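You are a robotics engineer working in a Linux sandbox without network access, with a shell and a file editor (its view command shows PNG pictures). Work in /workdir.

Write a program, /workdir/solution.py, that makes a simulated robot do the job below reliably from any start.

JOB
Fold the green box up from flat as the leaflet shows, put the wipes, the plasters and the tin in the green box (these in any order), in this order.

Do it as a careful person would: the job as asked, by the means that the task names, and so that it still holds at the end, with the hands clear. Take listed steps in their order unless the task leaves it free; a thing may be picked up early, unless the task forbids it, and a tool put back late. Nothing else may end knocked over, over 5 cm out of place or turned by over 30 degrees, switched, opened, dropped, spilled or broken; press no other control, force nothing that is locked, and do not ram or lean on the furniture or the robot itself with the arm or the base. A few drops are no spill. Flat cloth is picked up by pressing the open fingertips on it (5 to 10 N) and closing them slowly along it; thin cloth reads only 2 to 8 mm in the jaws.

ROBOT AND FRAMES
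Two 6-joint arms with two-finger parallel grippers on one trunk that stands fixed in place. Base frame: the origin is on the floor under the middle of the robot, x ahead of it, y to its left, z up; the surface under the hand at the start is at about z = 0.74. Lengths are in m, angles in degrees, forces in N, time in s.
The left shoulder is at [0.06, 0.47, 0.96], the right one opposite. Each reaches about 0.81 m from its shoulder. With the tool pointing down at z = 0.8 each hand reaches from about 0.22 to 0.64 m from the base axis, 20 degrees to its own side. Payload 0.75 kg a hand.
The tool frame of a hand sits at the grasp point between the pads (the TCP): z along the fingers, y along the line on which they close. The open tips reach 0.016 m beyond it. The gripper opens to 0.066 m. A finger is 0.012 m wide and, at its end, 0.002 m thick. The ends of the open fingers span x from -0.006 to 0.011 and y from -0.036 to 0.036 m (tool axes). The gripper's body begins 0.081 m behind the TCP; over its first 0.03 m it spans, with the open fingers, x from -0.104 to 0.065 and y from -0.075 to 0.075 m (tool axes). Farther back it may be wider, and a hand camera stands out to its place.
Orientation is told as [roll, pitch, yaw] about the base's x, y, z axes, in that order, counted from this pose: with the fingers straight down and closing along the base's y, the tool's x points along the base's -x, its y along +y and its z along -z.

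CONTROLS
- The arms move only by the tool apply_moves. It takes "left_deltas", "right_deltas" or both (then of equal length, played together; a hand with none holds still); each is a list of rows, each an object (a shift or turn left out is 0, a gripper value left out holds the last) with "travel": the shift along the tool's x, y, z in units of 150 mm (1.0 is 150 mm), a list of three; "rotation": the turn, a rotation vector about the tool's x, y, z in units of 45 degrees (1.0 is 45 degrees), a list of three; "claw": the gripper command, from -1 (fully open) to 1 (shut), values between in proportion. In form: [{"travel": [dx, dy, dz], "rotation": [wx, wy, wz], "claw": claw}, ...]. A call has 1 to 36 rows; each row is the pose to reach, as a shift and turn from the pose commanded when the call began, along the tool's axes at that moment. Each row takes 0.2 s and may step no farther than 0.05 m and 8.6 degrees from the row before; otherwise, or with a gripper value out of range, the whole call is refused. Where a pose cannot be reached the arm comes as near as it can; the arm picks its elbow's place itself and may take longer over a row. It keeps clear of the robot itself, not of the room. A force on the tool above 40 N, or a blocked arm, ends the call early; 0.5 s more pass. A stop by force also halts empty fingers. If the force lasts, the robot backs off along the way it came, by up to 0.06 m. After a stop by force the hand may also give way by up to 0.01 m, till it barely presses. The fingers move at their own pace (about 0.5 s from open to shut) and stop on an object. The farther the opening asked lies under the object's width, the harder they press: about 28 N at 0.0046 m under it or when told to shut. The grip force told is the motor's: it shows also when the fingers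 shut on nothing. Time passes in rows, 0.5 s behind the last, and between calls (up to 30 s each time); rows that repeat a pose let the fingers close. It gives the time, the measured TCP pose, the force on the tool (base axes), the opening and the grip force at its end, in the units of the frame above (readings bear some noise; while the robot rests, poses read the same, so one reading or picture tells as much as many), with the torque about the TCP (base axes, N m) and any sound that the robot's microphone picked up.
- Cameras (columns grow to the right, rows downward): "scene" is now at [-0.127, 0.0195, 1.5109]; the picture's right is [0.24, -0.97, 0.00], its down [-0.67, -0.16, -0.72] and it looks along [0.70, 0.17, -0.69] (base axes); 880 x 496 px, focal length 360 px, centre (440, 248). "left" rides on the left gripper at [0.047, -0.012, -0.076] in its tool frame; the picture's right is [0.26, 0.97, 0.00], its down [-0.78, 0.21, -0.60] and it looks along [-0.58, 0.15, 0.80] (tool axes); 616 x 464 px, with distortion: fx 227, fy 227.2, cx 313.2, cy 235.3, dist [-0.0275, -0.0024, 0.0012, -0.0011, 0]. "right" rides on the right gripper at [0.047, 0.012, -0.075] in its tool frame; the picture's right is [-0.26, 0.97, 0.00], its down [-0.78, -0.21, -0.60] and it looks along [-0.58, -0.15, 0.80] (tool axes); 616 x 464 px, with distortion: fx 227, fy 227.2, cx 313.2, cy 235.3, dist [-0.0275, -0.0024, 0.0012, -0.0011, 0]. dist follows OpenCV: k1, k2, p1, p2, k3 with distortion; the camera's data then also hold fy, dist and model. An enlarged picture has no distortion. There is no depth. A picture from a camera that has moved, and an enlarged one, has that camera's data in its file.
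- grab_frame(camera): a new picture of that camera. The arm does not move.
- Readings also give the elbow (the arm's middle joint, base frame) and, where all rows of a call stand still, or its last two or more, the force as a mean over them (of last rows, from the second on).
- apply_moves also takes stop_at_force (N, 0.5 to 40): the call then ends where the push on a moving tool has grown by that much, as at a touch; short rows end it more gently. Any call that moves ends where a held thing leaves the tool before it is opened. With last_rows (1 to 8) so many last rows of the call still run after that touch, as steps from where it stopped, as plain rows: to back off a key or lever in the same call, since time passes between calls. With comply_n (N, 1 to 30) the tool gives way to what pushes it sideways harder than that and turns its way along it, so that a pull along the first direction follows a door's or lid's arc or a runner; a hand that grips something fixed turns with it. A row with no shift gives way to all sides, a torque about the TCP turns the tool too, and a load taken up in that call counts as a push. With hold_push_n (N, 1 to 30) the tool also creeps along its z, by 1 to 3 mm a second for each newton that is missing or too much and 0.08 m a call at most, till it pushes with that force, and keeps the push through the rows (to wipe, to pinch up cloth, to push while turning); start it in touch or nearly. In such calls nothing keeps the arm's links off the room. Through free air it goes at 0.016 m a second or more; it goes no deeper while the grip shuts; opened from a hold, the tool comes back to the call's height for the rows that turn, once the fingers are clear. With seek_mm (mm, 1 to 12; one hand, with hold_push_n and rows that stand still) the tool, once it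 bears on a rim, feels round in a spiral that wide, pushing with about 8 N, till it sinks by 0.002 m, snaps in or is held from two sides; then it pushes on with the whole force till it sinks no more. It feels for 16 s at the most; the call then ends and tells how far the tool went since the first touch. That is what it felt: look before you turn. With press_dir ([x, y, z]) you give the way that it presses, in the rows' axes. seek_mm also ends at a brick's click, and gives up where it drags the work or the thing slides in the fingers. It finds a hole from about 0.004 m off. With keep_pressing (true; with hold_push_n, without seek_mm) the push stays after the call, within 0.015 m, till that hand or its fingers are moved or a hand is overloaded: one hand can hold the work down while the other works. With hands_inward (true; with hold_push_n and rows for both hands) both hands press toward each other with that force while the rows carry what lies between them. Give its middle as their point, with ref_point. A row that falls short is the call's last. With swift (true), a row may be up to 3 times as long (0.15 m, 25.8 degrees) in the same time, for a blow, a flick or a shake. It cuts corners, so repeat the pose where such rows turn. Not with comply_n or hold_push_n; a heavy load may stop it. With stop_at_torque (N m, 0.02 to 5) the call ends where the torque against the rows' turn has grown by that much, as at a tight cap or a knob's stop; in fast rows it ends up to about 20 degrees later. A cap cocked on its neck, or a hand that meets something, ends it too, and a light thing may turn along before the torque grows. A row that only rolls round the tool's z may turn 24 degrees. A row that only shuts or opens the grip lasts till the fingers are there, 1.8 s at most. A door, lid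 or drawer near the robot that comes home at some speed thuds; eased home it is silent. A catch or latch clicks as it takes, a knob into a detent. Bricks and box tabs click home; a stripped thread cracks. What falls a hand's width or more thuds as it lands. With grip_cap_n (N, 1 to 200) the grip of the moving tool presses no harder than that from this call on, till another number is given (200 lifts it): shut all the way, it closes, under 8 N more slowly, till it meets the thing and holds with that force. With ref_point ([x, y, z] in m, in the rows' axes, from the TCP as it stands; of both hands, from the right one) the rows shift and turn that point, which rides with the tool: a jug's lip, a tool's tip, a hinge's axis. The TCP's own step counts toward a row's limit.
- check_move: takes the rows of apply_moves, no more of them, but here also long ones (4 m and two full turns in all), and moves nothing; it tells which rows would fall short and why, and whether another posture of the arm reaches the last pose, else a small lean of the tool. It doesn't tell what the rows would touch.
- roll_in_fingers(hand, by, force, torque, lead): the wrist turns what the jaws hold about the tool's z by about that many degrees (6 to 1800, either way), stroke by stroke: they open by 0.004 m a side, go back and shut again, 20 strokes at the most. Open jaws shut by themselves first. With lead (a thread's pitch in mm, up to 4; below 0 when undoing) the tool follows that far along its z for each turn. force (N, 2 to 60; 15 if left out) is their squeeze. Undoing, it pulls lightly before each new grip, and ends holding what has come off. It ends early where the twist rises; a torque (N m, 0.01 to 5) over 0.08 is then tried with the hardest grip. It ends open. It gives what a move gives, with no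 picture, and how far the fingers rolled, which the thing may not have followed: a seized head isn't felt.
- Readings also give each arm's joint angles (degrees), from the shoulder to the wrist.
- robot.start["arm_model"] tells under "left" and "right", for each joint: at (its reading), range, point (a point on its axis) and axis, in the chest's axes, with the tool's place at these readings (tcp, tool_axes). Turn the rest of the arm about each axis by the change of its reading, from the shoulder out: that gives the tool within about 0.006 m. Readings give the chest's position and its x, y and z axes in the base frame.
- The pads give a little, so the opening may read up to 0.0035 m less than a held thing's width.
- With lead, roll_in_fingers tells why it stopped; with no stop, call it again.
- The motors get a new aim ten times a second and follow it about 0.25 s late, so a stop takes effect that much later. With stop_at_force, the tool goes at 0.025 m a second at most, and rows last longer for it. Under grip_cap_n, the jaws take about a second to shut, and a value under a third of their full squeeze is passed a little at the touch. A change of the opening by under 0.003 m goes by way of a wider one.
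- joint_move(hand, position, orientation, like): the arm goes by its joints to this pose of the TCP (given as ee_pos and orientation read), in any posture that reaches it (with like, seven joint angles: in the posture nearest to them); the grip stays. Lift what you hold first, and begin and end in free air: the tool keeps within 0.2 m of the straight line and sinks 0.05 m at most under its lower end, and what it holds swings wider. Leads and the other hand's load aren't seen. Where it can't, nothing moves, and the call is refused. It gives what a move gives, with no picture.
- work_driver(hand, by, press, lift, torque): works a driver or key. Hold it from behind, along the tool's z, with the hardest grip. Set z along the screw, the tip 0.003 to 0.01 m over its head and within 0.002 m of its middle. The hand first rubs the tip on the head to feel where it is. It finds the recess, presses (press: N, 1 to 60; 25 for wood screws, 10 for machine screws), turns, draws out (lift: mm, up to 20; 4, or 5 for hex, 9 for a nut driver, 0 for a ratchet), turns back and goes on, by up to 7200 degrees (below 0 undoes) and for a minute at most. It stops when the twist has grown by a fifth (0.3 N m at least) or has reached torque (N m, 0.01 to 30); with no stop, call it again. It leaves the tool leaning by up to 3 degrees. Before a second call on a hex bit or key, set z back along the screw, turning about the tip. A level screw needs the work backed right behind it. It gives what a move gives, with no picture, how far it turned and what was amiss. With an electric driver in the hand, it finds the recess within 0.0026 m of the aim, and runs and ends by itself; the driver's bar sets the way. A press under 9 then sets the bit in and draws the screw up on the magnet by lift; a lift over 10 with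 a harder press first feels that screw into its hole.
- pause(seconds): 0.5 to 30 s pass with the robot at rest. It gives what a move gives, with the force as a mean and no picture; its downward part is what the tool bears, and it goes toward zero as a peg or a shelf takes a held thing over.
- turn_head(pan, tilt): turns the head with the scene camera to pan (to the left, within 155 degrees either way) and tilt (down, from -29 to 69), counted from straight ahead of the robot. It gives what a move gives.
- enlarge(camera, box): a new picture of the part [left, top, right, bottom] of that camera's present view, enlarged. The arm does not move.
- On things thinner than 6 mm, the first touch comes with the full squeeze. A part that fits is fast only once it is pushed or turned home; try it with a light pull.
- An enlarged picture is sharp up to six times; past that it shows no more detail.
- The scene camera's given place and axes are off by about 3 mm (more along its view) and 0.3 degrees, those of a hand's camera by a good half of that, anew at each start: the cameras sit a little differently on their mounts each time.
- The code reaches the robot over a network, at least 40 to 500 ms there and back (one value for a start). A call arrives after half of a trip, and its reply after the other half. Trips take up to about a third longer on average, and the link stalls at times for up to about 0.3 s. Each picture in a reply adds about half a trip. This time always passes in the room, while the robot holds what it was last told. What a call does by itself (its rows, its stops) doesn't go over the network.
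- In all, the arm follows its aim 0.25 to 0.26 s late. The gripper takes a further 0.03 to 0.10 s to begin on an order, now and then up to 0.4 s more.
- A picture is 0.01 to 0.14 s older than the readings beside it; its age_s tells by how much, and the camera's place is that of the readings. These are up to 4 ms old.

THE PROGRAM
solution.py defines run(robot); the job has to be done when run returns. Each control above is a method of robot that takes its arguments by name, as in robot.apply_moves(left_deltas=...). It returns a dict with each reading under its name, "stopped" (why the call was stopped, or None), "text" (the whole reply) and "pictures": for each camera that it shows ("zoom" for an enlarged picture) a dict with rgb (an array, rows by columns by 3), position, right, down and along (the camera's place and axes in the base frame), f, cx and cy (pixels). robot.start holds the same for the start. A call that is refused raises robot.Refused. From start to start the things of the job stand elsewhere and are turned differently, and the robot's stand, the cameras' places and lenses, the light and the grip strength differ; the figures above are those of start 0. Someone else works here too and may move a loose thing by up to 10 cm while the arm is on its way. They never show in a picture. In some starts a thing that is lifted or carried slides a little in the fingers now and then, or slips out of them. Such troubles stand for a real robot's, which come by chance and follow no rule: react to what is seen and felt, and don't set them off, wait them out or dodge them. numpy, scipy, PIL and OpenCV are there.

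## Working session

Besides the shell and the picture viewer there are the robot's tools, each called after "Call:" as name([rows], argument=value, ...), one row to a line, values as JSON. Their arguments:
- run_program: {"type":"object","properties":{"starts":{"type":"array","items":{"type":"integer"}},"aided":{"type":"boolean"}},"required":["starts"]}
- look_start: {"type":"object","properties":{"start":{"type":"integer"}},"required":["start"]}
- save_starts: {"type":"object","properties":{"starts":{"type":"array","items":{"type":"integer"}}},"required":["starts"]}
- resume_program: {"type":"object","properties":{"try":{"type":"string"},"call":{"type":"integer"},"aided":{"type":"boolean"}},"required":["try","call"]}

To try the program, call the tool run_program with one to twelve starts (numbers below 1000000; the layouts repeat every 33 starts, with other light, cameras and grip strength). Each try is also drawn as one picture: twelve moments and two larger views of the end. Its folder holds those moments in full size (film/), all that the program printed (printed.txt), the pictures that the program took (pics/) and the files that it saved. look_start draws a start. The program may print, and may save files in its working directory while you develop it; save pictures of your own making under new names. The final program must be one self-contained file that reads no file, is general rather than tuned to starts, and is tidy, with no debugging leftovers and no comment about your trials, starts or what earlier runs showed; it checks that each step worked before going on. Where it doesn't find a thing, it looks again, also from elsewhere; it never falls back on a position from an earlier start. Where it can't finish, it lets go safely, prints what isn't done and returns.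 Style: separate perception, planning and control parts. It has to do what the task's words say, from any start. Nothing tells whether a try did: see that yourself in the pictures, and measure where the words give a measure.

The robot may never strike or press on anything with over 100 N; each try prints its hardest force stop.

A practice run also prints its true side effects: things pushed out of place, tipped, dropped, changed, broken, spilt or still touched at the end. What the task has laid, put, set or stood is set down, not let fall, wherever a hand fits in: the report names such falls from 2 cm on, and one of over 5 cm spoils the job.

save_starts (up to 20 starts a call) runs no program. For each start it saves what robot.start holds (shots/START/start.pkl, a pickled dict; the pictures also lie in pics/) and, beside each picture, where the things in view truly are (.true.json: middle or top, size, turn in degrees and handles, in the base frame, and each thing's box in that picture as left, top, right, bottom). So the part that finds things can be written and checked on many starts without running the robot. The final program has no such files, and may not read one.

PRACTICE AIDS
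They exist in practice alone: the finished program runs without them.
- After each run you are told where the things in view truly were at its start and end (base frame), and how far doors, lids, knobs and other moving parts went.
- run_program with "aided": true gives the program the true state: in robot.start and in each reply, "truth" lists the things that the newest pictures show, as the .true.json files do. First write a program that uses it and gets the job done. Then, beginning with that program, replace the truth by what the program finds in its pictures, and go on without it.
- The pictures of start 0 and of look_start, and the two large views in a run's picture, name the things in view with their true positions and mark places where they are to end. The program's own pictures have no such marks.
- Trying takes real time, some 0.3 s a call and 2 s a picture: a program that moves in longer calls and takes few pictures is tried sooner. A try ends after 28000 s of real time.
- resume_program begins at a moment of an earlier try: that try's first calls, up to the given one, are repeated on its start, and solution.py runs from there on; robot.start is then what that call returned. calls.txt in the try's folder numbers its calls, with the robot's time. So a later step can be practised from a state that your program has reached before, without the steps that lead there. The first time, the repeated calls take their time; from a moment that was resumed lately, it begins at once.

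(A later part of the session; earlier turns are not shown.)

```bash
cd /workdir && cat src/a_geo.py && cat src/g_ctl.py
```

```text
"""Folds the green box up from flat and puts the wipes, the plasters and the tin into it.

GEOMETRY    the arms' kinematics and the box as a tree of hinged panels
PERCEPTION  finds the box, the goods and the free table in pictures, and calibrates the arms
PLANNING    hand poses for each fold, and places on the table where all of them are reachable
CONTROL     moves the soft arms through true poses
JOB         looks, picks the next step, does it and looks again

Lengths are in metres and angles in degrees; tables of box measures and fold keys are in millimetres.
A hand's pose is the point midway between its fingertips and the tool's axes.
"""
import re
from collections import Counter

import cv2
import numpy as np
from scipy.sparse import csr_matrix
from scipy.sparse.csgraph import dijkstra
from scipy.spatial.transform import Rotation

# ---------------------------------------------------------------------------------------------
# GEOMETRY
# ---------------------------------------------------------------------------------------------

X, Y, Z = np.eye(3)
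RAD = np.pi / 180
MM = 0.001
TABLE_Z = 0.74

R_DOWN = np.diag([-1.0, 1.0, -1.0])
HALF_TURN = np.diag([-1.0, -1.0, 1.0])
FLANGE_TO_TOOL = np.array([[0.0, 0, 1], [0, 1, 0], [-1, 0, 0]])
SHOULDER = {"left": np.array([0.06, 0.47, 0.96]), "right": np.array([0.06, -0.47, 0.96])}
SENSE = {"left": -1, "right": 1}
UPPER_ARM, FOREARM, HAND = np.array([0.06, 0.0, 0.3]), 0.3, 0.2
TIP = np.array([0.004, 0.0, 0.016])
FULL_OPEN = 0.066


def unit(v):
    return np.asarray(v, float) / np.linalg.norm(v)


def turn(vector):
    """Rotation matrix of a rotation vector."""
    return cv2.Rodrigues(np.radians(np.asarray(vector, float)))[0]


def rot(axis, angle):
    return turn(unit(axis) * angle)


def rotvec(R):
    return Rotation.from_matrix(R).as_rotvec(degrees=True)


def rpy(roll, pitch, yaw):
    return rot(Z, yaw) @ rot(Y, pitch) @ rot(X, roll) @ R_DOWN


def tool_axes(pointing, closing):
    z = unit(pointing)
    y = unit(closing - z * (closing @ z))
    return np.c_[np.cross(y, z), y, z]


def polar(radius, angle):
    return radius * np.array([np.cos(angle * RAD), np.sin(angle * RAD)])


def wrap(angle, period=360):
    return (angle + period / 2) % period - period / 2


def chain(hand, q):
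    """TCP pose for six joint angles, with each joint's axis and a point on it."""
    s, p = SENSE[hand], SHOULDER[hand]
    R, axes, points = np.eye(3), [], []
    links = (None, UPPER_ARM, FOREARM * X, None, None, HAND * X)
    for axis, angle, link in zip((s * Z, Y, Y, s * X, Y, s * X), q - np.array([0, 0, 90, 0, 0, 0]), links):
        axes.append(R @ axis)
        points.append(p)
        R = R @ turn(axis * angle)
        if link is not None:
            p = p + R @ link
    return p, R @ FLANGE_TO_TOOL, np.array(axes), np.array(points)


def posture(hand, p, R):
    """Joint angles (elbow up, wrist bent down), spare reach, wrist and elbow for any array of TCP poses."""
    s, upper = SENSE[hand], np.linalg.norm(UPPER_ARM)
    wrist = p - HAND * R[..., 2]
    x, y, z = np.moveaxis(wrist - SHOULDER[hand], -1, 0)
    out, far, yaw = np.hypot(x, y), np.sqrt(x * x + y * y + z * z), np.arctan2(y, x)
    rise = np.arctan2(z, out) + np.arccos(np.clip((upper ** 2 + far ** 2 - FOREARM ** 2) / (2 * upper * far), -1, 1))
    slope = np.arctan2(z - upper * np.sin(rise), out - upper * np.cos(rise))
    forward = np.stack([np.cos(slope) * np.cos(yaw), np.cos(slope) * np.sin(yaw), np.sin(slope)], -1)
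    side = np.stack([-np.sin(yaw), np.cos(yaw), 0 * yaw], -1)
    W = np.stack([forward, side, np.cross(forward, side)], -2) @ R @ FLANGE_TO_TOOL.T
    shoulder = np.pi / 2 - np.arctan2(UPPER_ARM[0], UPPER_ARM[2]) - rise
    q = np.stack([s * yaw, shoulder, np.pi / 2 - shoulder - slope, s * np.arctan2(W[..., 1, 0], -W[..., 2, 0]),
                  np.arccos(np.clip(W[..., 0, 0], -1, 1)), s * np.arctan2(W[..., 0, 1], W[..., 0, 2])], -1)
    return q / RAD, upper + FOREARM - far, wrist, wrist - FOREARM * forward


CARD = 0.0028
FLOOR_Z = TABLE_Z + CARD / 2
HALF_LENGTH, HALF_WIDTH, WALL = 98.3, 61.5, 58.0
SIGN = {"F": -1, "B": 1, "L": -1, "R": 1}
EARS = ("LF", "RF", "LB", "RB")


def blank_panels():
    """Panels of the blank: parent, a point on the crease, its axis, corners, and which sides are cut edges.

    F and B are the long walls; each end L and R has two ears and a flap of outer wall, top strip and inner wall.
    """
    corners = [(HALF_LENGTH * sx, HALF_WIDTH * sy) for sx, sy in ((1, -1), (1, 1), (-1, 1), (-1, -1))]
    panels = {"base": (None, (0, 0, 0), Z, corners, ())}
    ear = [(95, 64), (149, 65), (152, 67.6), (152, 102.2), (127, 115.5), (95, 117.3)]
    for wall in "FB":
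        sy = SIGN[wall]
        corners = [(x, y * sy) for x, y in ((95, HALF_WIDTH), (95, 119.5), (-95, 119.5), (-95, HALF_WIDTH))]
        panels[wall] = ("base", (0, HALF_WIDTH * sy, 0), X * sy, corners, (1,))
        for end in "LR":
            sx = SIGN[end]
            panels[end + wall] = (wall, (95 * sx, 0, 0), -Y * sx, [(x * sx, y * sy) for x, y in ear], (0, 1, 2, 3, 4))
    for end in "LR":
        sx = SIGN[end]
        for part, parent, x0, x1, y0, y1, cut in (("o", "base", HALF_LENGTH, 156.3, 63, 63, (0, 2)),
                                                  ("t", end + "o", 156.3, 163.2, 59, 58.7, (0, 2)),
                                                  ("i", end + "t", 163.2, 219.2, 58.7, 56.3, (0, 1, 2))):
            corners = [(x0 * sx, -y0), (x1 * sx, -y1), (x1 * sx, y1), (x0 * sx, y0)]
            panels[end + part] = (parent, (x0 * sx, 0, 0), -Y * sx, corners, cut)
    return {name: dict(parent=parent, pivot=np.array(pivot) * MM, axis=axis, cut=cut,
                       corners=np.c_[corners, np.zeros(len(corners))] * MM)
            for name, (parent, pivot, axis, corners, cut) in panels.items()}


def panel_edges(panels):
    """Points along all sides (panel, point, outward direction, cut or not) and each panel's bounding lines."""
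    rows, bounds = [], np.zeros((len(panels), 6, 3))
    for k, panel in enumerate(panels.values()):
        corners = panel["corners"]
        for side, (a, b) in enumerate(zip(corners, np.roll(corners, -1, 0))):
            outward = unit(np.cross(b - a, Z))
            outward *= np.sign(outward @ (a - corners.mean(0)))
            bounds[k, side] = outward[0], outward[1], -outward @ a
            count = max(1, int(np.linalg.norm(b - a) / 0.006))
            for point in a + np.outer(np.arange(count) + 0.5, b - a) / count:
                on_tab = abs(point[0]) > 0.219 and 0.020 < abs(point[1]) < 0.044
                rows.append(np.r_[k, point + outward * CARD * on_tab, outward, side in panel["cut"]])
    rows = np.array(rows)
    return rows[:, 0].astype(int), rows[:, 1:4], rows[:, 4:7], rows[:, 7] > 0, bounds


def lineage(name):
    return [name] + lineage(PANELS[name]["parent"]) if name else []


PANELS = blank_panels()
HINGES = list(PANELS)[1:]
MOVES_WITH = np.array([[hinge in lineage(name) for hinge in HINGES] for name in PANELS])
EDGE_PANEL, EDGE_POINT, EDGE_OUTWARD, EDGE_CUT, PANEL_BOUNDS = panel_edges(PANELS)


class Box:
    """The box on the table, from its state: x, y, yaw and the angles of its creases."""

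    def __init__(self, state):
        self.state = np.array(state, float)
        self.p, self.yaw, self.R = np.r_[self.state[:2], FLOOR_Z], self.state[2], rot(Z, self.state[2])
        self.angle = dict(zip(HINGES, self.state[3:]))
        self.frames = {"base": (self.p, self.R)}
        for name in HINGES:
            panel = PANELS[name]
            (p, R), fold = self.frames[panel["parent"]], turn(panel["axis"] * self.angle[name])
            self.frames[name] = p + R @ (panel["pivot"] - fold @ panel["pivot"]), R @ fold
        self.origins, self.axes = (np.array(part) for part in zip(*self.frames.values()))

    def point(self, panel, local):
        p, R = self.frames[panel]
        return np.asarray(local) @ R.T + p

    def place(self, panels, local):
        return self.origins[panels] + np.einsum("nij,nj->ni", self.axes[panels], local)

    def folded(self, **angles):
        return Box(np.r_[self.state[:3], [angles.get(name, self.angle[name]) for name in HINGES]])

    def moved(self, spot):
        return Box(np.r_[spot, self.state[3:]])

    def first_hit(self, eye, points):
        """Where the ray from the eye through each point meets a panel, as a share of the way to the point."""
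        start = np.einsum("pji,pj->pi", self.axes, eye - self.origins)[:, None]
        way = (points - eye) @ self.axes
        share = -start[..., 2] / (way[..., 2] + 1e-12)
        hit = start + way * share[..., None]
        hit[..., 2] = 1
        inside = (hit @ PANEL_BOUNDS.transpose(0, 2, 1)).max(2) <= 0
        return np.where(inside & (share > 0), share, np.inf).min(0)


# ---------------------------------------------------------------------------------------------
# CONTROL
# ---------------------------------------------------------------------------------------------

TRAVEL_Z = TABLE_Z + 0.115
PARK = {"left": (np.array([0.27, 0.50, 1.06]), R_DOWN), "right": (np.array([0.30, -0.45, 1.05]), R_DOWN)}
EAR_PRESS, UPRIGHT = 13, 89
COMPLIANCE = np.array([0.8, 0.12, 0.15, 0.9, 0.3, 5.5])  # degrees per newton metre


class Interrupted(Exception):
    """A motion ended early or could not be made."""


class SagModel:
    """Learns how far the soft joints rest from their aims: an offset, a load term and friction."""

    def __init__(self, hand):
        self.hand, self.slack = hand, np.zeros(6)
        self.weights = np.r_[np.zeros(6), 0, 0.13, 0.14, 0.45, 0.3, 0, np.ones(6)]
        self.C = np.diag(np.r_[[0.15] * 6, 0, 0.03, 0.05, 0.2, 0.2, 0, [0.25] * 6] ** 2)

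    def loads(self, q):
        """Gravity torques, friction bands and the fingertips' Jacobian (millimetres and degrees)."""
        p, R, axes, points = chain(self.hand, q)
        masses = ((points[1:3].mean(0), 0.8, 1), (points[2:4].mean(0), 0.9, 2), (p - 0.125 * R[:, 2], 1.0, 5))
        torque = sum(9.8 * mass * (np.cross(centre - points, -Z) * axes).sum(1) * (np.arange(6) <= last)
                     for centre, mass, last in masses)
        band = np.array([0.13, 0.13 + 0.08 * abs(torque[1]), 0.4, 0.2, 0.22, 0.17])
        return torque, band, np.r_[np.cross(axes, p + R @ TIP - points).T * RAD / MM, axes.T]

    def aim(self, q, push):
        """The aim that brings the joints to q; push tells which way each of them is moving."""
        torque, band, _ = self.loads(q)
        offset, load, friction = self.weights.reshape(3, 6)
        return q - offset - load * torque + friction * band * push

    def advance(self, before, after):
        self.slack = np.clip(self.slack + (after - before) / self.loads(after)[1], -1, 1)

    def learn(self, aim, p, R):
        torque, band, J = self.loads(aim)
        p0, R0 = chain(self.hand, aim)[:2]
        H = np.c_[J, J * torque, -J * band * self.slack]
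        miss = np.r_[(p + R @ TIP - p0 - R0 @ TIP) / MM, rotvec(R @ R0.T)] - H @ self.weights
        if np.linalg.norm(miss[:3]) < 15:
            self.C[:6, :6] += np.diag([0.06, 0.05, 0.05, 0.06, 0.06, 0.06]) ** 2
            K = self.C @ H.T @ np.linalg.inv(H @ self.C @ H.T + np.diag([0.7, 0.7, 0.8, 0.4, 0.4, 0.4]) ** 2)
            self.weights, self.C = self.weights + K @ miss, self.C - K @ H @ self.C


class Arm:
    """Moves one hand through true poses; a waypoint is (position, axes) with or without an opening."""

    def __init__(self, rig, hand):
        self.rig, self.hand, self.sag = rig, hand, SagModel(hand)
        self.wanted = self.aim = None
        self.push, self.opening = np.zeros(6), FULL_OPEN
        self.pressing, self.trim, self.idle_force = 0, np.zeros(3), np.zeros(3)

    def told(self, name):
        return self.rig.readings[f"{self.hand}_{name}"]

    @property
    def reading(self):
        return np.array(self.told("ee_pos")), rpy(*self.told("orientation")), np.delete(self.told("joint angles"), 2)

    @property
    def width(self):
        return self.told("gripper_width")

    def true_pose(self, reading):
        p, R = self.rig.belief.true_tool(self.hand, reading)[:2]
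        return p + R @ TIP, R

    @property
    def pose(self):
        return self.true_pose(self.reading)

    @property
    def goal(self):
        return self.true_pose((*chain(self.hand, self.wanted)[:2], self.wanted))

    def joints(self, p, R):
        q, spare = self.rig.belief.as_read(self.hand, p - R @ TIP, R)[:2]
        if spare < 0.001 or (q < JOINT_LOW - [0, 0, 0, 0, 4, 0]).any() or (q > JOINT_HIGH).any():
            raise Interrupted("out of reach")
        return q

    def rest_here(self):
        self.aim, self.pressing = self.reading[:2], 0
        self.wanted = posture(self.hand, *self.aim)[0]

    def take_over(self):
        """Makes the robot's commanded pose a known one."""
        self.rest_here()
        try:
            self.rig.call("joint_move", hand=self.hand, position=self.told("ee_pos"),
                          orientation=self.told("orientation"), like=self.told("joint angles"))
        except Interrupted:
            pass

    def follow(self, way, step=0.025, loaded=False, press=0, **options):
        """Goes along straight pieces, with the jaws whichever way round is nearer.

        loaded: the hand touches something; press: it pushes straight down with this force all the way.
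        """
        rows, (p0, R0) = [], self.goal
        for p, R, *opening in way:
            R = R if R[:, 1] @ R0[:, 1] > 0 else R @ HALF_TURN
            w = rotvec(R0.T @ R)
            count = int(max(1, np.ceil(np.linalg.norm(p - p0) / step), np.ceil(np.linalg.norm(w) / 6)))
            rows += [(self.joints(p0 + (p - p0) * t, R0 @ turn(w * t)), opening[0] if opening else None)
                     for t in np.arange(1, count + 1) / count]
            p0, R0 = p, R
        self.play(rows, loaded or press > 0, press, options)

    def go(self, *waypoint, **options):
        self.follow([waypoint], **options)

    def rise(self, height, **options):
        p, R = self.goal
        self.go(p + Z * height, R, **options)

    def back_off(self, distance, **options):
        self.go(*above(self.goal, distance), **options)

    def swing_path(self, p, R, floor):
        """Joint angles on the way to a pose: all joints turn evenly, but the fingertips stay above the floor."""
        last, path = self.joints(p, R), []
        for q in np.linspace(self.wanted, last, 2 + int(np.abs(last - self.wanted).max() / 2))[1:]:
            place, axes = self.true_pose((*chain(self.hand, q)[:2], q))
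            path.append(self.joints(place + Z * (floor - place[2]), axes) if place[2] < floor - MM else q)
        return path

    def swing(self, path, opening=None, step=0.035, loaded=False):
        rows, (p0, R0) = [], chain(self.hand, self.wanted)[:2]
        for q, following in zip(path, path[1:]):
            p, R = chain(self.hand, following)[:2]
            if np.linalg.norm(p - p0) > step or np.linalg.norm(rotvec(R0.T @ R)) > 7:
                rows.append((q, opening))
                p0, R0 = chain(self.hand, q)[:2]
        self.play(rows + [(path[-1], opening)], loaded, 0, {})

    def settle(self):
        for _ in range(2):
            if np.linalg.norm(self.pose[0] - self.goal[0]) > MM:
                self.go(*self.goal)

    def bear(self, force):
        """Presses straight down where the hand stands, and trims the push by what the motors feel."""
        if force != self.pressing:
            self.go(*self.goal, press=force)
        for _ in range(3):
            excess = self.told("wrist_force") - self.idle_force - Z * force
            if np.linalg.norm(excess[:2]) > 3 or excess[2] < -2.5 or min(excess[2], -self.trim[2]) > 5:
                self.trim = np.clip(self.trim + excess * [0.5, 0.5, 0.8], -16, [16, 16, 0])
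                self.go(*self.goal, press=force)

    def play(self, rows, loaded, press, options):
        last = self.wanted if press else posture(self.hand, *self.reading[:2])[0]
        before, aims = posture(self.hand, *self.aim)[0], []
        if np.abs(np.diff([self.wanted] + [q for q, _ in rows], axis=0)).max() > 90:
            raise Interrupted("the wrist would have to wind round")
        self.trim = self.trim * (press > 0)
        rising = np.arange(self.pressing + 7, press + 7, 7).clip(max=press)
        for force, q, opening in [(force, last, None) for force in rising] + [(press, *row) for row in rows]:
            effort = (self.trim - Z * force) @ self.sag.loads(q)[2][:3] * MM / RAD
            self.push, last = np.clip(self.push + (q - last) / 0.1, -1, 1), q
            if force > self.pressing:
                self.push = np.where(np.abs(effort) > 0.1 * force, np.sign(effort), self.push)
            if opening is not None and (abs(opening - self.opening) > 0.0031 or opening in (0, FULL_OPEN)):
                self.opening = opening
            aim = self.sag.aim(q, self.push) + COMPLIANCE * effort
            aims += [(between, self.opening) for between in short_steps(self.hand, before, aim)]
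            before, self.pressing = aim, force
        done = 0
        while done < len(aims):
            done += self.send(aims[done:done + 36], options)
        self.wanted = last
        if not loaded:
            self.sag.learn(aims[-1][0], *self.reading[:2])
            self.idle_force = np.array(self.told("wrist_force"))

    def send(self, aims, options):
        """Plays up to 36 aims and returns how many of them are done."""
        (p0, R0), rows, before = self.aim, [], posture(self.hand, *self.aim)[0]
        for q, opening in aims:
            p, R = chain(self.hand, q)[:2]
            rows.append({"travel": list(R0.T @ (p - p0) / 0.15), "rotation": list(rotvec(R0.T @ R) / 45),
                         "claw": claw(opening)})
            self.sag.advance(before, q)
            before = q
        reply = self.rig.call("apply_moves", **{self.hand + "_deltas": rows}, **options)
        self.aim = p, R
        if reply["stopped"]:
            self.rest_here()
            if "left the tool" not in reply["stopped"]:
                raise Interrupted(reply["stopped"])
            row = re.search(r"row (\d+)", reply["stopped"])
            return max(1, int(row.group(1)) - 1) if row else len(aims)
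        if any("reach" in key for key in reply):
            self.take_over()
            raise Interrupted("a pose was not reached")
        return len(aims)

    def grip(self, opening, force=200):
        """Opens or shuts the jaws with the arm at rest; returns their width."""
        self.opening = opening
        if self.rig.call("apply_moves", **{self.hand + "_deltas": [{"claw": claw(opening)}]}, grip_cap_n=force)["stopped"]:
            self.aim = self.reading[:2]
        return self.width


def short_steps(hand, start, end):
    """Joint angles from start to end, so close together that each makes one row."""
    (p0, R0), (p1, R1) = chain(hand, start)[:2], chain(hand, end)[:2]
    count = 1 + int(max(np.linalg.norm(p1 - p0) / 0.047, np.linalg.norm(rotvec(R0.T @ R1)) / 8.2))
    return np.linspace(start, end, count + 1)[1:]


def claw(opening):
    return float(np.clip(1 - 2 * opening / FULL_OPEN, -1, 1))


class Rig:
    """The robot with its latest readings, its two arms and the belief about where things are."""

    def __init__(self, robot):
        self.robot, self.readings, self.belief = robot, robot.start, Belief()
        self.arms = {hand: Arm(self, hand) for hand in SHOULDER}
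        self.clicks, self.overview = 0, None

    def call(self, name, **arguments):
        try:
            reply = getattr(self.robot, name)(**arguments)
        except self.robot.Refused as refusal:
            raise Interrupted(f"{name} was refused: {refusal}") from None
        if "left_ee_pos" in reply:
            self.readings = reply
        self.clicks += "click" in str(reply.get("heard"))
        return reply

    def picture(self, camera):
        data = self.call("grab_frame", camera=camera)["pictures"][camera]
        pic = Picture(data, camera, self.arms[camera].reading if camera in self.arms else None)
        self.belief.locate(pic)
        if camera == "scene":
            self.overview = pic
        return pic

    def close_up(self, point, half=80):
        """An enlarged picture from the scene camera around a point."""
        rows, columns = self.overview.colour.shape[:2]
        halves = np.array([half * columns / rows, half])
        middle = np.clip(self.overview.project(point), halves, [columns, rows] - halves)
        frame = [int(value) for value in np.r_[middle - halves, middle + halves]]
        pic = Picture(self.call("enlarge", camera="scene", box=frame)["pictures"]["zoom"], "scene")
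        self.belief.locate(pic)
        return pic


def keep_jaws(way):
    return [waypoint[:2] for waypoint in way]


def jaws_late(way):
    """The jaws answer sooner than the arm, so each opening is ordered one row later."""
    return [way[0][:2]] + [(*pose[:2], earlier[2]) for pose, earlier in zip(way[1:] + way[-1:], way)]


def take_card(arm, pose, opening, force=200):
    """Comes down over an upright panel and shuts the jaws on it."""
    arm.go(*above(pose, 0.05), opening)
    arm.go(*pose)
    arm.settle()
    if not 0.0007 < arm.grip(0, force) < 0.008:
        raise Interrupted("no card between the fingers")


def pinch_wall(arm, box, wall):
    """Pinches a lying wall between its crease and its edge, and rolls the hand so that the edge comes up."""
    section, top = Section(box, wall), 44

    def hold(height, roll, width=66):
        return section.hold(INNER, -3, height, roll, width)

    roll = -2.5 if box.angle[wall] < 10 else -0.5
    arm.follow([hold(40, roll), hold(6, roll)])
    arm.settle()
    arm.go(*hold(1.4, roll), loaded=True)
    arm.bear(24)
    width = arm.grip(0, 12) / MM
    if width > 45:
        arm.follow(keep_jaws(hold(1.4, angle, width - 2) for angle in np.linspace(roll, top, 15)[1:]), press=24)
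        roll = top
    arm.follow([hold(4, roll, width)[:2], hold(8, roll), hold(8, roll)], loaded=True)
    arm.follow([hold(25, roll / 2), hold(70, 0)])


def raise_wall(arm, box, wall):
    """With one fingertip on the base, shuts the jaws under a slanting wall so that it stands up."""
    section, z = Section(box, wall), 1.4
    arm.follow([section.hold(INNER, -8, height, 0, 66) for height in (40, 6)])
    arm.settle()
    arm.go(*section.hold(INNER, -8, z, 1, 66), loaded=True)
    arm.bear(10)
    arm.follow(section.path(INNER, (-8, z, 1, 66), (-8, z, 5, 30), (-8, z, 30, 8)), press=10, grip_cap_n=20)
    arm.follow(section.path(INNER, (-8, z, 30, 8), (-8, 4, 30, 8), (-8, 7, 0, 48)), loaded=True)
    arm.rise(0.085)


def bend_wall(arm, box, wall):
    """Bends a wall far inward, so that it springs back to nearly upright."""
    take_card(arm, bend_pose(box, wall, box.angle[wall]), 0.036, 12)
    for start, stop in ((box.angle[wall], 128), (128, WALL_BEND), (WALL_BEND, 91)):
        arm.follow([bend_pose(box, wall, angle) for angle in np.linspace(start, stop, 12)[1:]], loaded=True)
    arm.grip(0.04)
    arm.back_off(0.06)


def fold_ear(arm, box, ear):
    """Turns an ear far inward by rolling the wrist, and lets it go where it rests."""
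    take_card(arm, ear_pose(box, ear, box.angle[ear]), 0.024)
    for start, stop in ((box.angle[ear], EAR_BEND), (EAR_BEND, 84)):
        angles = np.linspace(start, stop, 2 + int(abs(stop - start) / 5.8))[1:]
        arm.follow([ear_pose(box, ear, angle) for angle in angles], loaded=True)
    arm.grip(0.024)
    arm.rise(0.08)


def tip_box(arm, box, end, wall):
    """Stands the box on one end and lays it back, so that the table creases that end's flap."""
    take_card(arm, tip_pose(box, end, wall, 0), 0.03)
    arc = [tip_pose(box, end, wall, angle) for angle in np.linspace(0, TIPPING, 22)]
    try:
        arm.follow(arc[1:], loaded=True)
    finally:
        reached = np.argmin([np.linalg.norm(p - arm.goal[0]) for p, _ in arc])
        arm.follow(arc[reached::-1], loaded=True)
    arm.grip(0.03)
    arm.back_off(0.09)


def slide_box(arm, box, path, wall):
    """Slides the box along the path by one of its walls."""
    take_card(arm, wall_grasp(box, wall, height=36), 0.03)
    arm.follow([wall_grasp(box.moved(spot), wall, height=36) for spot in path[1:]], loaded=True, step=0.012)
    arm.grip(0.03)
    arm.back_off(0.08)


def drag_box(arm, box, path, x):
    """Drags the lying card along the path under both fingertips."""
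    arm.go(*above(press_pose(box, x), 0.005), FULL_OPEN)
    arm.settle()
    arm.go(*press_pose(box, x), loaded=True)
    arm.bear(9)
    arm.follow([press_pose(box.moved(spot), x) for spot in path], press=9, step=0.008)
    arm.rise(0.08)


def hold_ears(arm, box, end, lean):
    """Holds the box down by the sloping tops of two ears; returns how far along the ears the fingertips stand."""
    along = next((u for u in range(42, 52) if ear_hold(box, end, lean, u)[2] < FULL_OPEN - MM), 52)
    p, R, width = ear_hold(box, end, lean, along)
    arm.go(p + Z * 0.008, R, min(width, FULL_OPEN))
    arm.settle()
    arm.go(p, R, loaded=True)
    arm.bear(EAR_PRESS)
    return along


def draw_walls_up(arm, box, end, lean, along):
    """Closes the fingers that stand on the ears, which draws both long walls upright."""
    start = np.array([box.angle["F"], box.angle["B"]])
    count = max(1, int((UPRIGHT - start.mean()) / 2.6))
    for front, back in np.linspace(start, [UPRIGHT, UPRIGHT], count + 1):
        shape = box.folded(F=front, B=back, **{end + "F": 87, end + "B": 87})
        arm.go(*ear_hold(shape, end, lean, along), press=EAR_PRESS)
        arm.bear(EAR_PRESS)


def level_walls(arm, box):
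    """Closes further on the ears, and leans toward the one whose wall stands out more."""
    (p, R), front, back = arm.goal, box.angle["F"], box.angle["B"]
    missing = UPRIGHT - (front + back) / 2
    closing = np.clip(1.6 * missing, 3.2, 8) * MM if missing > 1 else 0
    arm.go(p - Z * closing / 2, rot(box.R[:, 0], np.clip(1.2 * (back - front), -6, 6)) @ R, arm.opening - closing,
           press=EAR_PRESS)
    arm.bear(EAR_PRESS)


def hold_end(arm, box, end, lean):
    """Holds the box down by the top of a locked end."""
    arm.go(*anchor_pose(box, end, lean, -3.5, 68), 0.05)
    arm.settle()
    arm.go(*anchor_pose(box, end, lean, -3.5, 59), loaded=True)
    arm.bear(12)


def lift_flap(arm, box, end):
    """Stands a creased end flap upright with the back of the inner finger."""
    section, keys = Section(box, end), lift_keys(box, end)
    arm.follow([section.hold(INNER, *key) for key in keys[:2]])
    arm.follow(section.path(INNER, *keys[1:]), loaded=True)


def roll_flap(arm, box, end):
    """Pushes an upright flap over the ears, turns its inner wall down and squeezes the tabs into their slots."""
    section = Section(box, end)
    arm.follow(section.path(INNER, *PUSH_OVER[:3]), loaded=True)
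    arm.follow(jaws_late(section.path(INNER, *PUSH_OVER[2:])), loaded=True)
    keys, clicks = PUSH_OVER[-1:] + ROLL_IN, arm.rig.clicks
    for pair in zip(keys, keys[1:]):
        arm.follow(section.path(INNER, *pair), loaded=True, grip_cap_n=30)
    arm.grip(0, 30)
    locked = arm.rig.clicks > clicks
    if locked:
        arm.grip(0.03)
    else:
        arm.follow(section.path(INNER, *keys[:0:-1], *PUSH_OVER[:0:-1]), loaded=True)
    arm.go(*section.hold(BETWEEN, 0, 125, 0, 0)[:2])
    return locked


FOLDS = {"pinch": pinch_wall, "raise": raise_wall, "bend": bend_wall, "ear": fold_ear, "tip": tip_box}
```

```bash
cd /workdir && cat src/e_plan.py
```

```text
# ---------------------------------------------------------------------------------------------
# PLANNING
# ---------------------------------------------------------------------------------------------

INNER, BETWEEN = -1, 0
WALL_BEND, EAR_BEND, TIPPING = 155, 155, 100
PUSH_OVER = ((-6, 86, -10, 66), (-32, 76, -18, 66), (-38, 69, -26, 66), (-38, 68, -28, 46))
ROLL_IN = tuple((x, z, roll, (2.5 - x) / np.cos(roll * RAD)) for x, z, roll in (
    (-39, 60, -26), (-37, 49, -20), (-33, 40, -14), (-35, 28, -6), (-34, 18, 0), (-27, 14, 0), (-20, 15, 0),
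    (-14, 17, 0), (-9, 19, 0)))


def above(pose, distance):
    p, R = pose[:2]
    return p - R[:, 2] * distance, R


class Section:
    """The upright plane across a crease of the base: x outward from the crease and z up, in millimetres."""

    def __init__(self, box, side):
        outward = SIGN[side] * (Y if side in "FB" else X)
        self.origin = box.point("base", outward * [HALF_LENGTH, HALF_WIDTH, 0] * MM)
        self.outward = box.R @ outward
        self.axis, self.upright = np.cross(self.outward, Z), tool_axes(-Z, self.outward)

    def measure(self, point):
        return (point - self.origin) @ self.outward / MM, (point[2] - self.origin[2]) / MM

    def hold(self, finger, x, z, roll, width):
        """The waypoint with this fingertip at (x, z); a positive roll lifts the outer finger."""
        lean = rot(self.axis, roll)
        offset = self.outward * x + Z * z - finger * lean @ self.outward * width / 2
        return self.origin + offset * MM, lean @ self.upright, width * MM

    def path(self, finger, *keys):
        """Waypoints from key to key, each (x, z, roll, width)."""
        way = []
        for a, b in zip(np.array(keys), np.array(keys[1:])):
            x, z, roll, width = np.abs(b - a)
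            count = int(max(1, width // 4, np.ceil(roll / 5), np.ceil(np.hypot(x, z) / 5)))
            way += [self.hold(finger, *key) for key in np.linspace(a, b, count + 1)[1:]]
        return way


def press_pose(box, x):
    """Both open fingertips on the flat card, x along the box."""
    return box.point("base", [x * MM, 0, CARD / 2]), box.R @ R_DOWN


def bend_pose(box, wall, angle):
    return Section(box, wall).hold(BETWEEN, *polar(46, angle), np.clip(angle - 90, -15, 38), 0)[:2]


def ear_pose(box, ear, angle):
    box, sx, sy = box.folded(**{ear: angle}), SIGN[ear[0]], SIGN[ear[1]]
    R = box.frames[ear][1]
    return box.point(ear, np.array([134 * sx, 96 * sy, 0]) * MM), tool_axes(-sy * R[:, 1], R[:, 2])


def wall_grasp(box, wall, x=0, height=32, pitch=0):
    """A hold on a long wall, with the hand's camera toward the side that the hand leans to."""
    R, sy = box.frames[wall][1], SIGN[wall]
    axes = tool_axes(R @ [np.sin(pitch * RAD), -sy * np.cos(pitch * RAD), 0], R[:, 2])
    axes = axes @ HALF_TURN if axes[:, 0] @ R[:, 0] * pitch > 0 else axes
    return box.point(wall, np.array([x, sy * (HALF_WIDTH + height), 0]) * MM), axes


def tipped(box, end, angle, points):
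    """Points of the box when it is tipped onto one end, and the turn that takes them there."""
    crease, lean = Section(box, end).origin, rot(box.R[:, 1] * SIGN[end], angle)
    return crease + (points - crease) @ lean.T + Z * 2 * MM * min(1, angle / 20), lean


def tip_pose(box, end, wall, angle):
    p, R = wall_grasp(box, wall, 20 * SIGN[end], 22, 40 * SIGN[end])
    p, lean = tipped(box, end, angle, p)
    return p, lean @ R


def anchor_pose(box, end, lean, x, z, roll=0):
    """Both fingertips side by side over one end, with the hand leaning outward and its camera looking in."""
    section = Section(box, end)
    R = rot(box.R[:, 0], roll) @ rot(section.axis, -lean) @ tool_axes(-Z, section.axis)
    return section.origin + (section.outward * x + Z * z) * MM, R


def ear_hold(box, end, lean, along):
    """The waypoint with a fingertip on the sloping top of each ear of one end, this far along the ears."""
    front, back = (box.point(end + wall, np.array([(95 + along) * SIGN[end], (132.5 - 0.532 * along) * SIGN[wall], 0]) * MM)
                   for wall in "FB")
    apart = np.linalg.norm(back - front)
    roll = np.arcsin((back - front)[2] / apart) / RAD
    return (front + back) / 2, anchor_pose(box, end, lean, 0, 0, roll)[1], apart - 0.002


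def lift_keys(box, end):
    """Keys that come down behind a raised flap and carry its edge up along its arc."""
    x, z = Section(box, end).measure(box.point(end + "i", X * SIGN[end] * 0.2192))
    slope = np.arctan2(z, x) / RAD
    arc = [polar(np.hypot(x, z), angle) + [2, -16] for angle in np.linspace(slope, max(slope, 60), 3)]
    points = [(x + 14, max(z + 25, 110)), (x + 14, z - 16), *arc]
    return [(*point, -18, 66) for point in points] + [PUSH_OVER[0]]


def other(side):
    return {"L": "R", "R": "L", "F": "B", "B": "F"}[side]


class Way:
    """One way to do a step: the hand's key poses for a given box, the first of them in free air.

    support: points that have to lie on the table; swept: points of the box that swing through the air.
    """

    def __init__(self, hand, keys, flip=False, support=(), swept=(), **options):
        self.hand, self.options, self.support, self.swept = hand, options, np.array(support), np.array(swept)
        self.points = np.array([key[0] for key in keys])
        self.axes = np.array([key[1] for key in keys]) @ (HALF_TURN if flip else np.eye(3))

    def start(self, box):
        return box.R @ self.points[0] + box.p * [1, 1, 0], box.R @ self.axes[0]


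def either_way(hand, keys, **options):
    return [Way(hand, keys, flip, **options) for flip in (False, True)]


def lift_ways(box, wall):
    section = Section(box, wall)
    keys = [section.hold(INNER, -3, z, roll, 66) for z, roll in ((70, 0), (0, -2.5), (0, 20), (0, 45))]
    return [either_way("left", keys, support=[section.origin + section.outward * 0.06])]


def bend_ways(box, wall):
    keys = [bend_pose(box, wall, angle) for angle in (box.angle[wall], 90, 128, WALL_BEND)]
    return [either_way("left", [above(keys[0], 0.06)] + keys)]


def ear_ways(box, ear):
    keys = [ear_pose(box, ear, angle) for angle in np.linspace(box.angle[ear], EAR_BEND, 5)]
    return [either_way("left", [above(keys[0], 0.07)] + keys)]


def tip_ways(box, end):
    far = other(end)
    outline = np.concatenate([box.point(name, PANELS[name]["corners"]) for name in (far + "i", far + "F", far + "B")])
    angles = np.linspace(0, TIPPING, 5)
    swept = np.concatenate([tipped(box, end, angle, outline)[0] for angle in angles])
    support = [box.point("base", X * SIGN[end] * 0.15)]
    ways = []
    for wall in "FB":
        keys = [tip_pose(box, end, wall, angle) for angle in angles]
        ways.append(Way("left", [above(keys[0], 0.08)] + keys, support=support, swept=swept, wall=wall))
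    return [ways]


def tuck_ways(box, end):
    section, keys = Section(box, end), [*lift_keys(box, end)[:2], *PUSH_OVER[::2], *ROLL_IN[2::3]]
    anchors = [Way("right", [anchor_pose(box, other(end), lean, x, z) for x, z in ((15, 105), (0, 38))], lean=lean)
               for lean in (15, 22, 30)]
    return [either_way("left", [section.hold(INNER, *key) for key in keys]), anchors]


def carry_ways(box):
    """Ways to move the box: by a wall that stands, else by pressing on the card, which cannot turn it."""
    walls = [wall for wall in "FB" if box.angle[wall] > 65]
    grasps = [(wall_grasp(box, wall, height=36), dict(wall=wall)) for wall in walls]
    presses = [(press_pose(box, x), dict(x=x)) for x in (0, -65, 65, -190, 190)]
    return [way for pose, options in grasps or presses for way in either_way("left", [above(pose, 0.07), pose], **options)]


class Step:
    """One fold: its kind, the part that it works on, and the crease angles that it should leave."""

    def __init__(self, kind, part, result):
        self.kind, self.part, self.result = kind, part, result

    def ways(self, box):
        """For each hand that takes part, its possible ways, with the box at the origin."""
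        build = {"pinch": lift_ways, "raise": lift_ways, "bend": bend_ways, "ear": ear_ways, "tip": tip_ways,
                 "tuck": tuck_ways}[self.kind]
        return build(box.moved([0, 0, 0]), self.part)


def is_locked(box, end):
    return box.angle[end + "o"] > 80 and box.angle[end + "t"] + box.angle[end + "i"] > 165


def folds_to_do(box):
    """The folds still missing, in the leaflet's order; those within one group may come in any order."""
    angle, groups = box.angle, []
    begun = any(angle[ear] > 40 for ear in EARS)
    for wall in sorted("FB", key=lambda name: -angle[name]):
        stages = (("pinch", 28, min(angle[wall] + 17, 33)), ("raise", 48, 57), ("bend", 60 if begun else 73, 81))
        groups += [[Step(kind, wall, {wall: result})] for kind, done, result in stages if angle[wall] < done]
    ends = [end for end in "LR" if not is_locked(box, end)]
    groups.append([Step("ear", ear, {ear: 76}) for ear in EARS if ear[0] in ends and angle[ear] < 62])
    groups.append([Step("tip", end, {end + "o": 42}) for end in ends if angle[end + "o"] < 27])
    away = box.R[:, 0] @ (box.p - SHOULDER["right"])
    for end in sorted(ends, key=lambda name: -SIGN[name] * away):
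        result = {end + part: 90 for part in ("o", "t", "i", "F", "B")}
        groups.append([Step("tuck", end, dict(result, F=88, B=88))])
    return [group for group in groups if group]


HAND_PARTS = np.array([(-93, 0, -131, 42), (57, -12, -99, 22), (0, 40, -86, 55), (0, -40, -86, 55), (0, 0, -169, 61),
                       (0, 36, -16, 30), (0, -36, -16, 30)]) * MM
LINK_RADIUS = 0.04
JOINT_LOW, JOINT_HIGH = np.array([[-175, -104, 2, -175, 6, -175], [175, 70, 178, 175, 126, 175]])
JOINT_WORTH = np.array([3, 3, 3, 3, 2, 5]) * MM
DECK_FRONT, LOW_TOP, TALL_TOP = 0.157, 0.785, 1.02
ENOUGH, WANTED = 0.010, 0.022


def gap(across, up):
    """Distance from a block, given the distances beyond its side and beyond its top."""
    return np.hypot(np.maximum(across, 0), np.maximum(up, 0)) + np.minimum(np.maximum(across, up), 0)


def read_map(field, P):
    cells = np.clip(np.round(cell_of(P)).astype(int), 0, np.array(field.shape) - 1)
    return field[cells[..., 0], cells[..., 1]]


def at_spots(spots, points):
    """Points given for a box at the origin, for the box at each spot (x, y, yaw); also the spots' turns."""
    turns = Rotation.from_rotvec(spots[:, 2:] * Z, degrees=True).as_matrix()
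    return points @ turns.transpose(0, 2, 1) + spots[:, None] * [1, 1, 0], turns


class Planner:
    """Rates poses and places for the box by their margin: the least room to any limit, in metres."""

    def __init__(self, rig, table):
        self.rig, self.table = rig, table

    def clearance(self, P):
        x, y, z = np.moveaxis(P, -1, 0)
        deck = gap(x - DECK_FRONT, np.abs(z - 0.796) - 0.026)
        posts = gap(np.hypot(x - 0.06, np.abs(y) - 0.47) - 0.087, np.abs(z - 0.853) - 0.033)
        low, tall = gap(read_map(self.table.to_low, P), z - LOW_TOP), gap(read_map(self.table.to_tall, P), z - TALL_TOP)
        return np.minimum(np.minimum(deck, posts), np.minimum(low, tall))

    def pose_margin(self, hand, p, R, fingers=True):
        """Margin of a run of poses (the last array axis but the poses' own), and points on the arm's links."""
        q, spare, wrist, elbow = self.rig.belief.as_read(hand, p - R @ TIP, R)
        joints = (np.minimum(q - JOINT_LOW, JOINT_HIGH - q) * JOINT_WORTH).min(-1)
        parts = HAND_PARTS if fingers else HAND_PARTS[:-2]
        room = self.clearance(p[..., None, :] + parts[:, :3] @ np.swapaxes(R, -1, -2)) - parts[:, 3]
        links = elbow[..., None, :] + (wrist - elbow)[..., None, :] * np.linspace(0, 1, 5)[:, None]
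        margin = np.minimum.reduce([spare, joints, room.min(-1) + 0.01, self.clearance(links).min(-1) - LINK_RADIUS])
        smooth = (np.abs(np.diff(q, axis=-2)) < 100).all((-1, -2))
        return np.where(smooth, margin.min(-1), -1), links

    def is_clear(self, hand, path):
        """Whether a way through these joint angles keeps the hand as free as its two ends do, or free."""
        p, R = (np.array(part) for part in zip(*(chain(hand, q)[:2] for q in path)))
        parts = (p + R @ TIP)[:, None] + HAND_PARTS[:, :3] @ R.transpose(0, 2, 1)
        room = (self.clearance(parts) - HAND_PARTS[:, 3]).min(1)
        return room.min() > min(room[0], room[-1], 0.01) - 0.008

    def way_margin(self, way, spots):
        p, turns = at_spots(spots, way.points)
        margin, links = self.pose_margin(way.hand, p, turns[:, None] @ way.axes)
        if len(way.support):
            margin = np.minimum(margin, read_map(self.table.to_rim, at_spots(spots, way.support)[0]).min(1))
        if len(way.swept):
            near = np.flatnonzero(margin > -0.02)
            swept = at_spots(spots[near], way.swept)[0].reshape(len(near), 5, len(way.swept) // 5, 1, 3)
            apart = np.linalg.norm(swept - links[near, 1:, None], axis=-1).min((1, 2, 3), initial=1) - LINK_RADIUS
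            margin[near] = np.minimum.reduce([margin[near], apart, self.clearance(swept).min((1, 2, 3), initial=1)])
        return margin

    def step_margin(self, step, box, spots):
        return np.min([np.max([self.way_margin(way, spots) for way in ways], 0) for ways in step.ways(box)], 0)

    def best_ways(self, step, box):
        """The best way for each hand with the box where it is, and their least margin."""
        def rating(way):
            return min(self.way_margin(way, box.state[None, :3])[0], 0.04)

        ways = [max(ways, key=rating) for ways in step.ways(box)]
        return ways, min(map(rating, ways))

    def room(self, box, spots):
        """Margin of the box itself at each spot."""
        box = box.moved([0, 0, 0])
        outline = at_spots(spots, box.place(EDGE_PANEL, EDGE_POINT)[::5])[0]
        base = at_spots(spots, box.point("base", PANELS["base"]["corners"] * 0.8))[0]
        free = np.minimum(self.clearance(outline), outline[..., 0] - 0.07).min(1)
        return np.minimum(free, read_map(self.table.to_rim, base).min(1) + 0.015)

    def routes(self, box):
        """A grid of spots around the box with, for each way to carry it, the cost and the trail to each spot."""
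        axes = [np.arange(value - np.ceil(max(value - low, 0) / step) * step, max(high, value + step / 2), step)
                for value, low, high, step in ((box.p[0], 0.25, 0.52, 0.015), (box.p[1], -0.1, 0.52, 0.015))]
        spots = np.stack(np.meshgrid(*axes, box.yaw + np.arange(0, 360, 15), indexing="ij"), -1)
        index, spots = np.arange(spots[..., 0].size).reshape(spots.shape[:3]), spots.reshape(-1, 3)
        here, room = np.abs(spots - box.state[:3]).sum(1).argmin(), self.room(box, spots)
        padded = np.pad(index, ((1, 1), (1, 1), (0, 0)), constant_values=-1)
        hops = np.array(np.meshgrid(*[(-1, 0, 1)] * 3)).reshape(3, -1).T
        there = np.array([np.roll(padded, hop, (0, 1, 2))[1:-1, 1:-1].ravel() for hop in hops])
        length = np.linalg.norm(hops, axis=1)[:, None] * 0.015 * (1 + 1000 * np.maximum(0, 0.015 - room))
        usable = np.flatnonzero(room > min(room[here], 0) - 0.015)
        routes = []
        for way in carry_ways(box.moved([0, 0, 0])):
            turning, held = "wall" in way.options, np.zeros(len(spots), bool)
            tried = usable if turning else usable[spots[usable, 2] == box.yaw]
            margin = self.way_margin(way, spots[tried])
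            held[tried] = margin > np.clip(margin[tried == here][0] - 0.001, -0.005, ENOUGH)
            linked = (there >= 0) & held & held[there] & (length > 0)
            graph = csr_matrix((length[linked], (there[linked], np.nonzero(linked)[1])), (len(spots),) * 2)
            cost, trail = dijkstra(graph, indices=here, return_predecessors=True)
            routes.append((cost + abs(way.options.get("x", 0)) * MM / 2 if held[here] else cost + np.inf, trail, way))
        return spots, routes

    def relocation(self, box, steps):
        """Where to take the box so that as many of the steps as possible fit: way, spots to pass, margin."""
        spots, routes = self.routes(box)
        costs = np.array([cost for cost, _, _ in routes])
        chosen, shape, least = np.flatnonzero(np.isfinite(costs.min(0))), box, None
        if not len(chosen):
            return None, [], -1
        for step in steps:
            after = shape.folded(**step.result)
            margin = np.minimum(self.step_margin(step, shape, spots[chosen]),
                                np.minimum(self.room(shape, spots[chosen]), self.room(after, spots[chosen])) + 0.005)
            if least is None:
                fits, least = margin >= min(WANTED, margin.max() - 0.002), margin
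            elif not (fits := margin >= WANTED).any():
                break
            chosen, least, shape = chosen[fits], np.minimum(least, margin)[fits], after
        best = (np.minimum(least, 0.04) * 20 - costs.min(0)[chosen]).argmax()
        _, trail, way = routes[costs[:, chosen[best]].argmin()]
        path = [chosen[best]]
        while trail[path[0]] >= 0:
            path.insert(0, trail[path[0]])
        path = np.c_[spots[path, :2], np.unwrap(spots[path, 2], period=360)]
        path[1:-1] = (path[:-2] + path[1:-1] + path[2:]) / 3
        return way, path, least[best]

    def view_pose(self, hand, point, roll=0, spin=0):
        """A pose from which the hand's camera looks at the point, or None."""
        heading = np.degrees(np.arctan2(*(point - SHOULDER[hand])[1::-1]))
        for lean in (-5, 5, -15, 15, 25, 35):
            R = rot(Z, heading) @ rot(X, roll) @ rot(Y, -lean) @ rot(Z, spin) @ R_DOWN
            eye, ray = R @ [0.043, 0, -0.092], R @ [-0.5, 0, 0.87]
            p = point - eye + ray * (TABLE_Z + 0.135 + eye[2] - point[2]) / ray[2]
            if self.pose_margin(hand, p[None], R[None])[0] > WANTED:
                return p, R
        return None
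```

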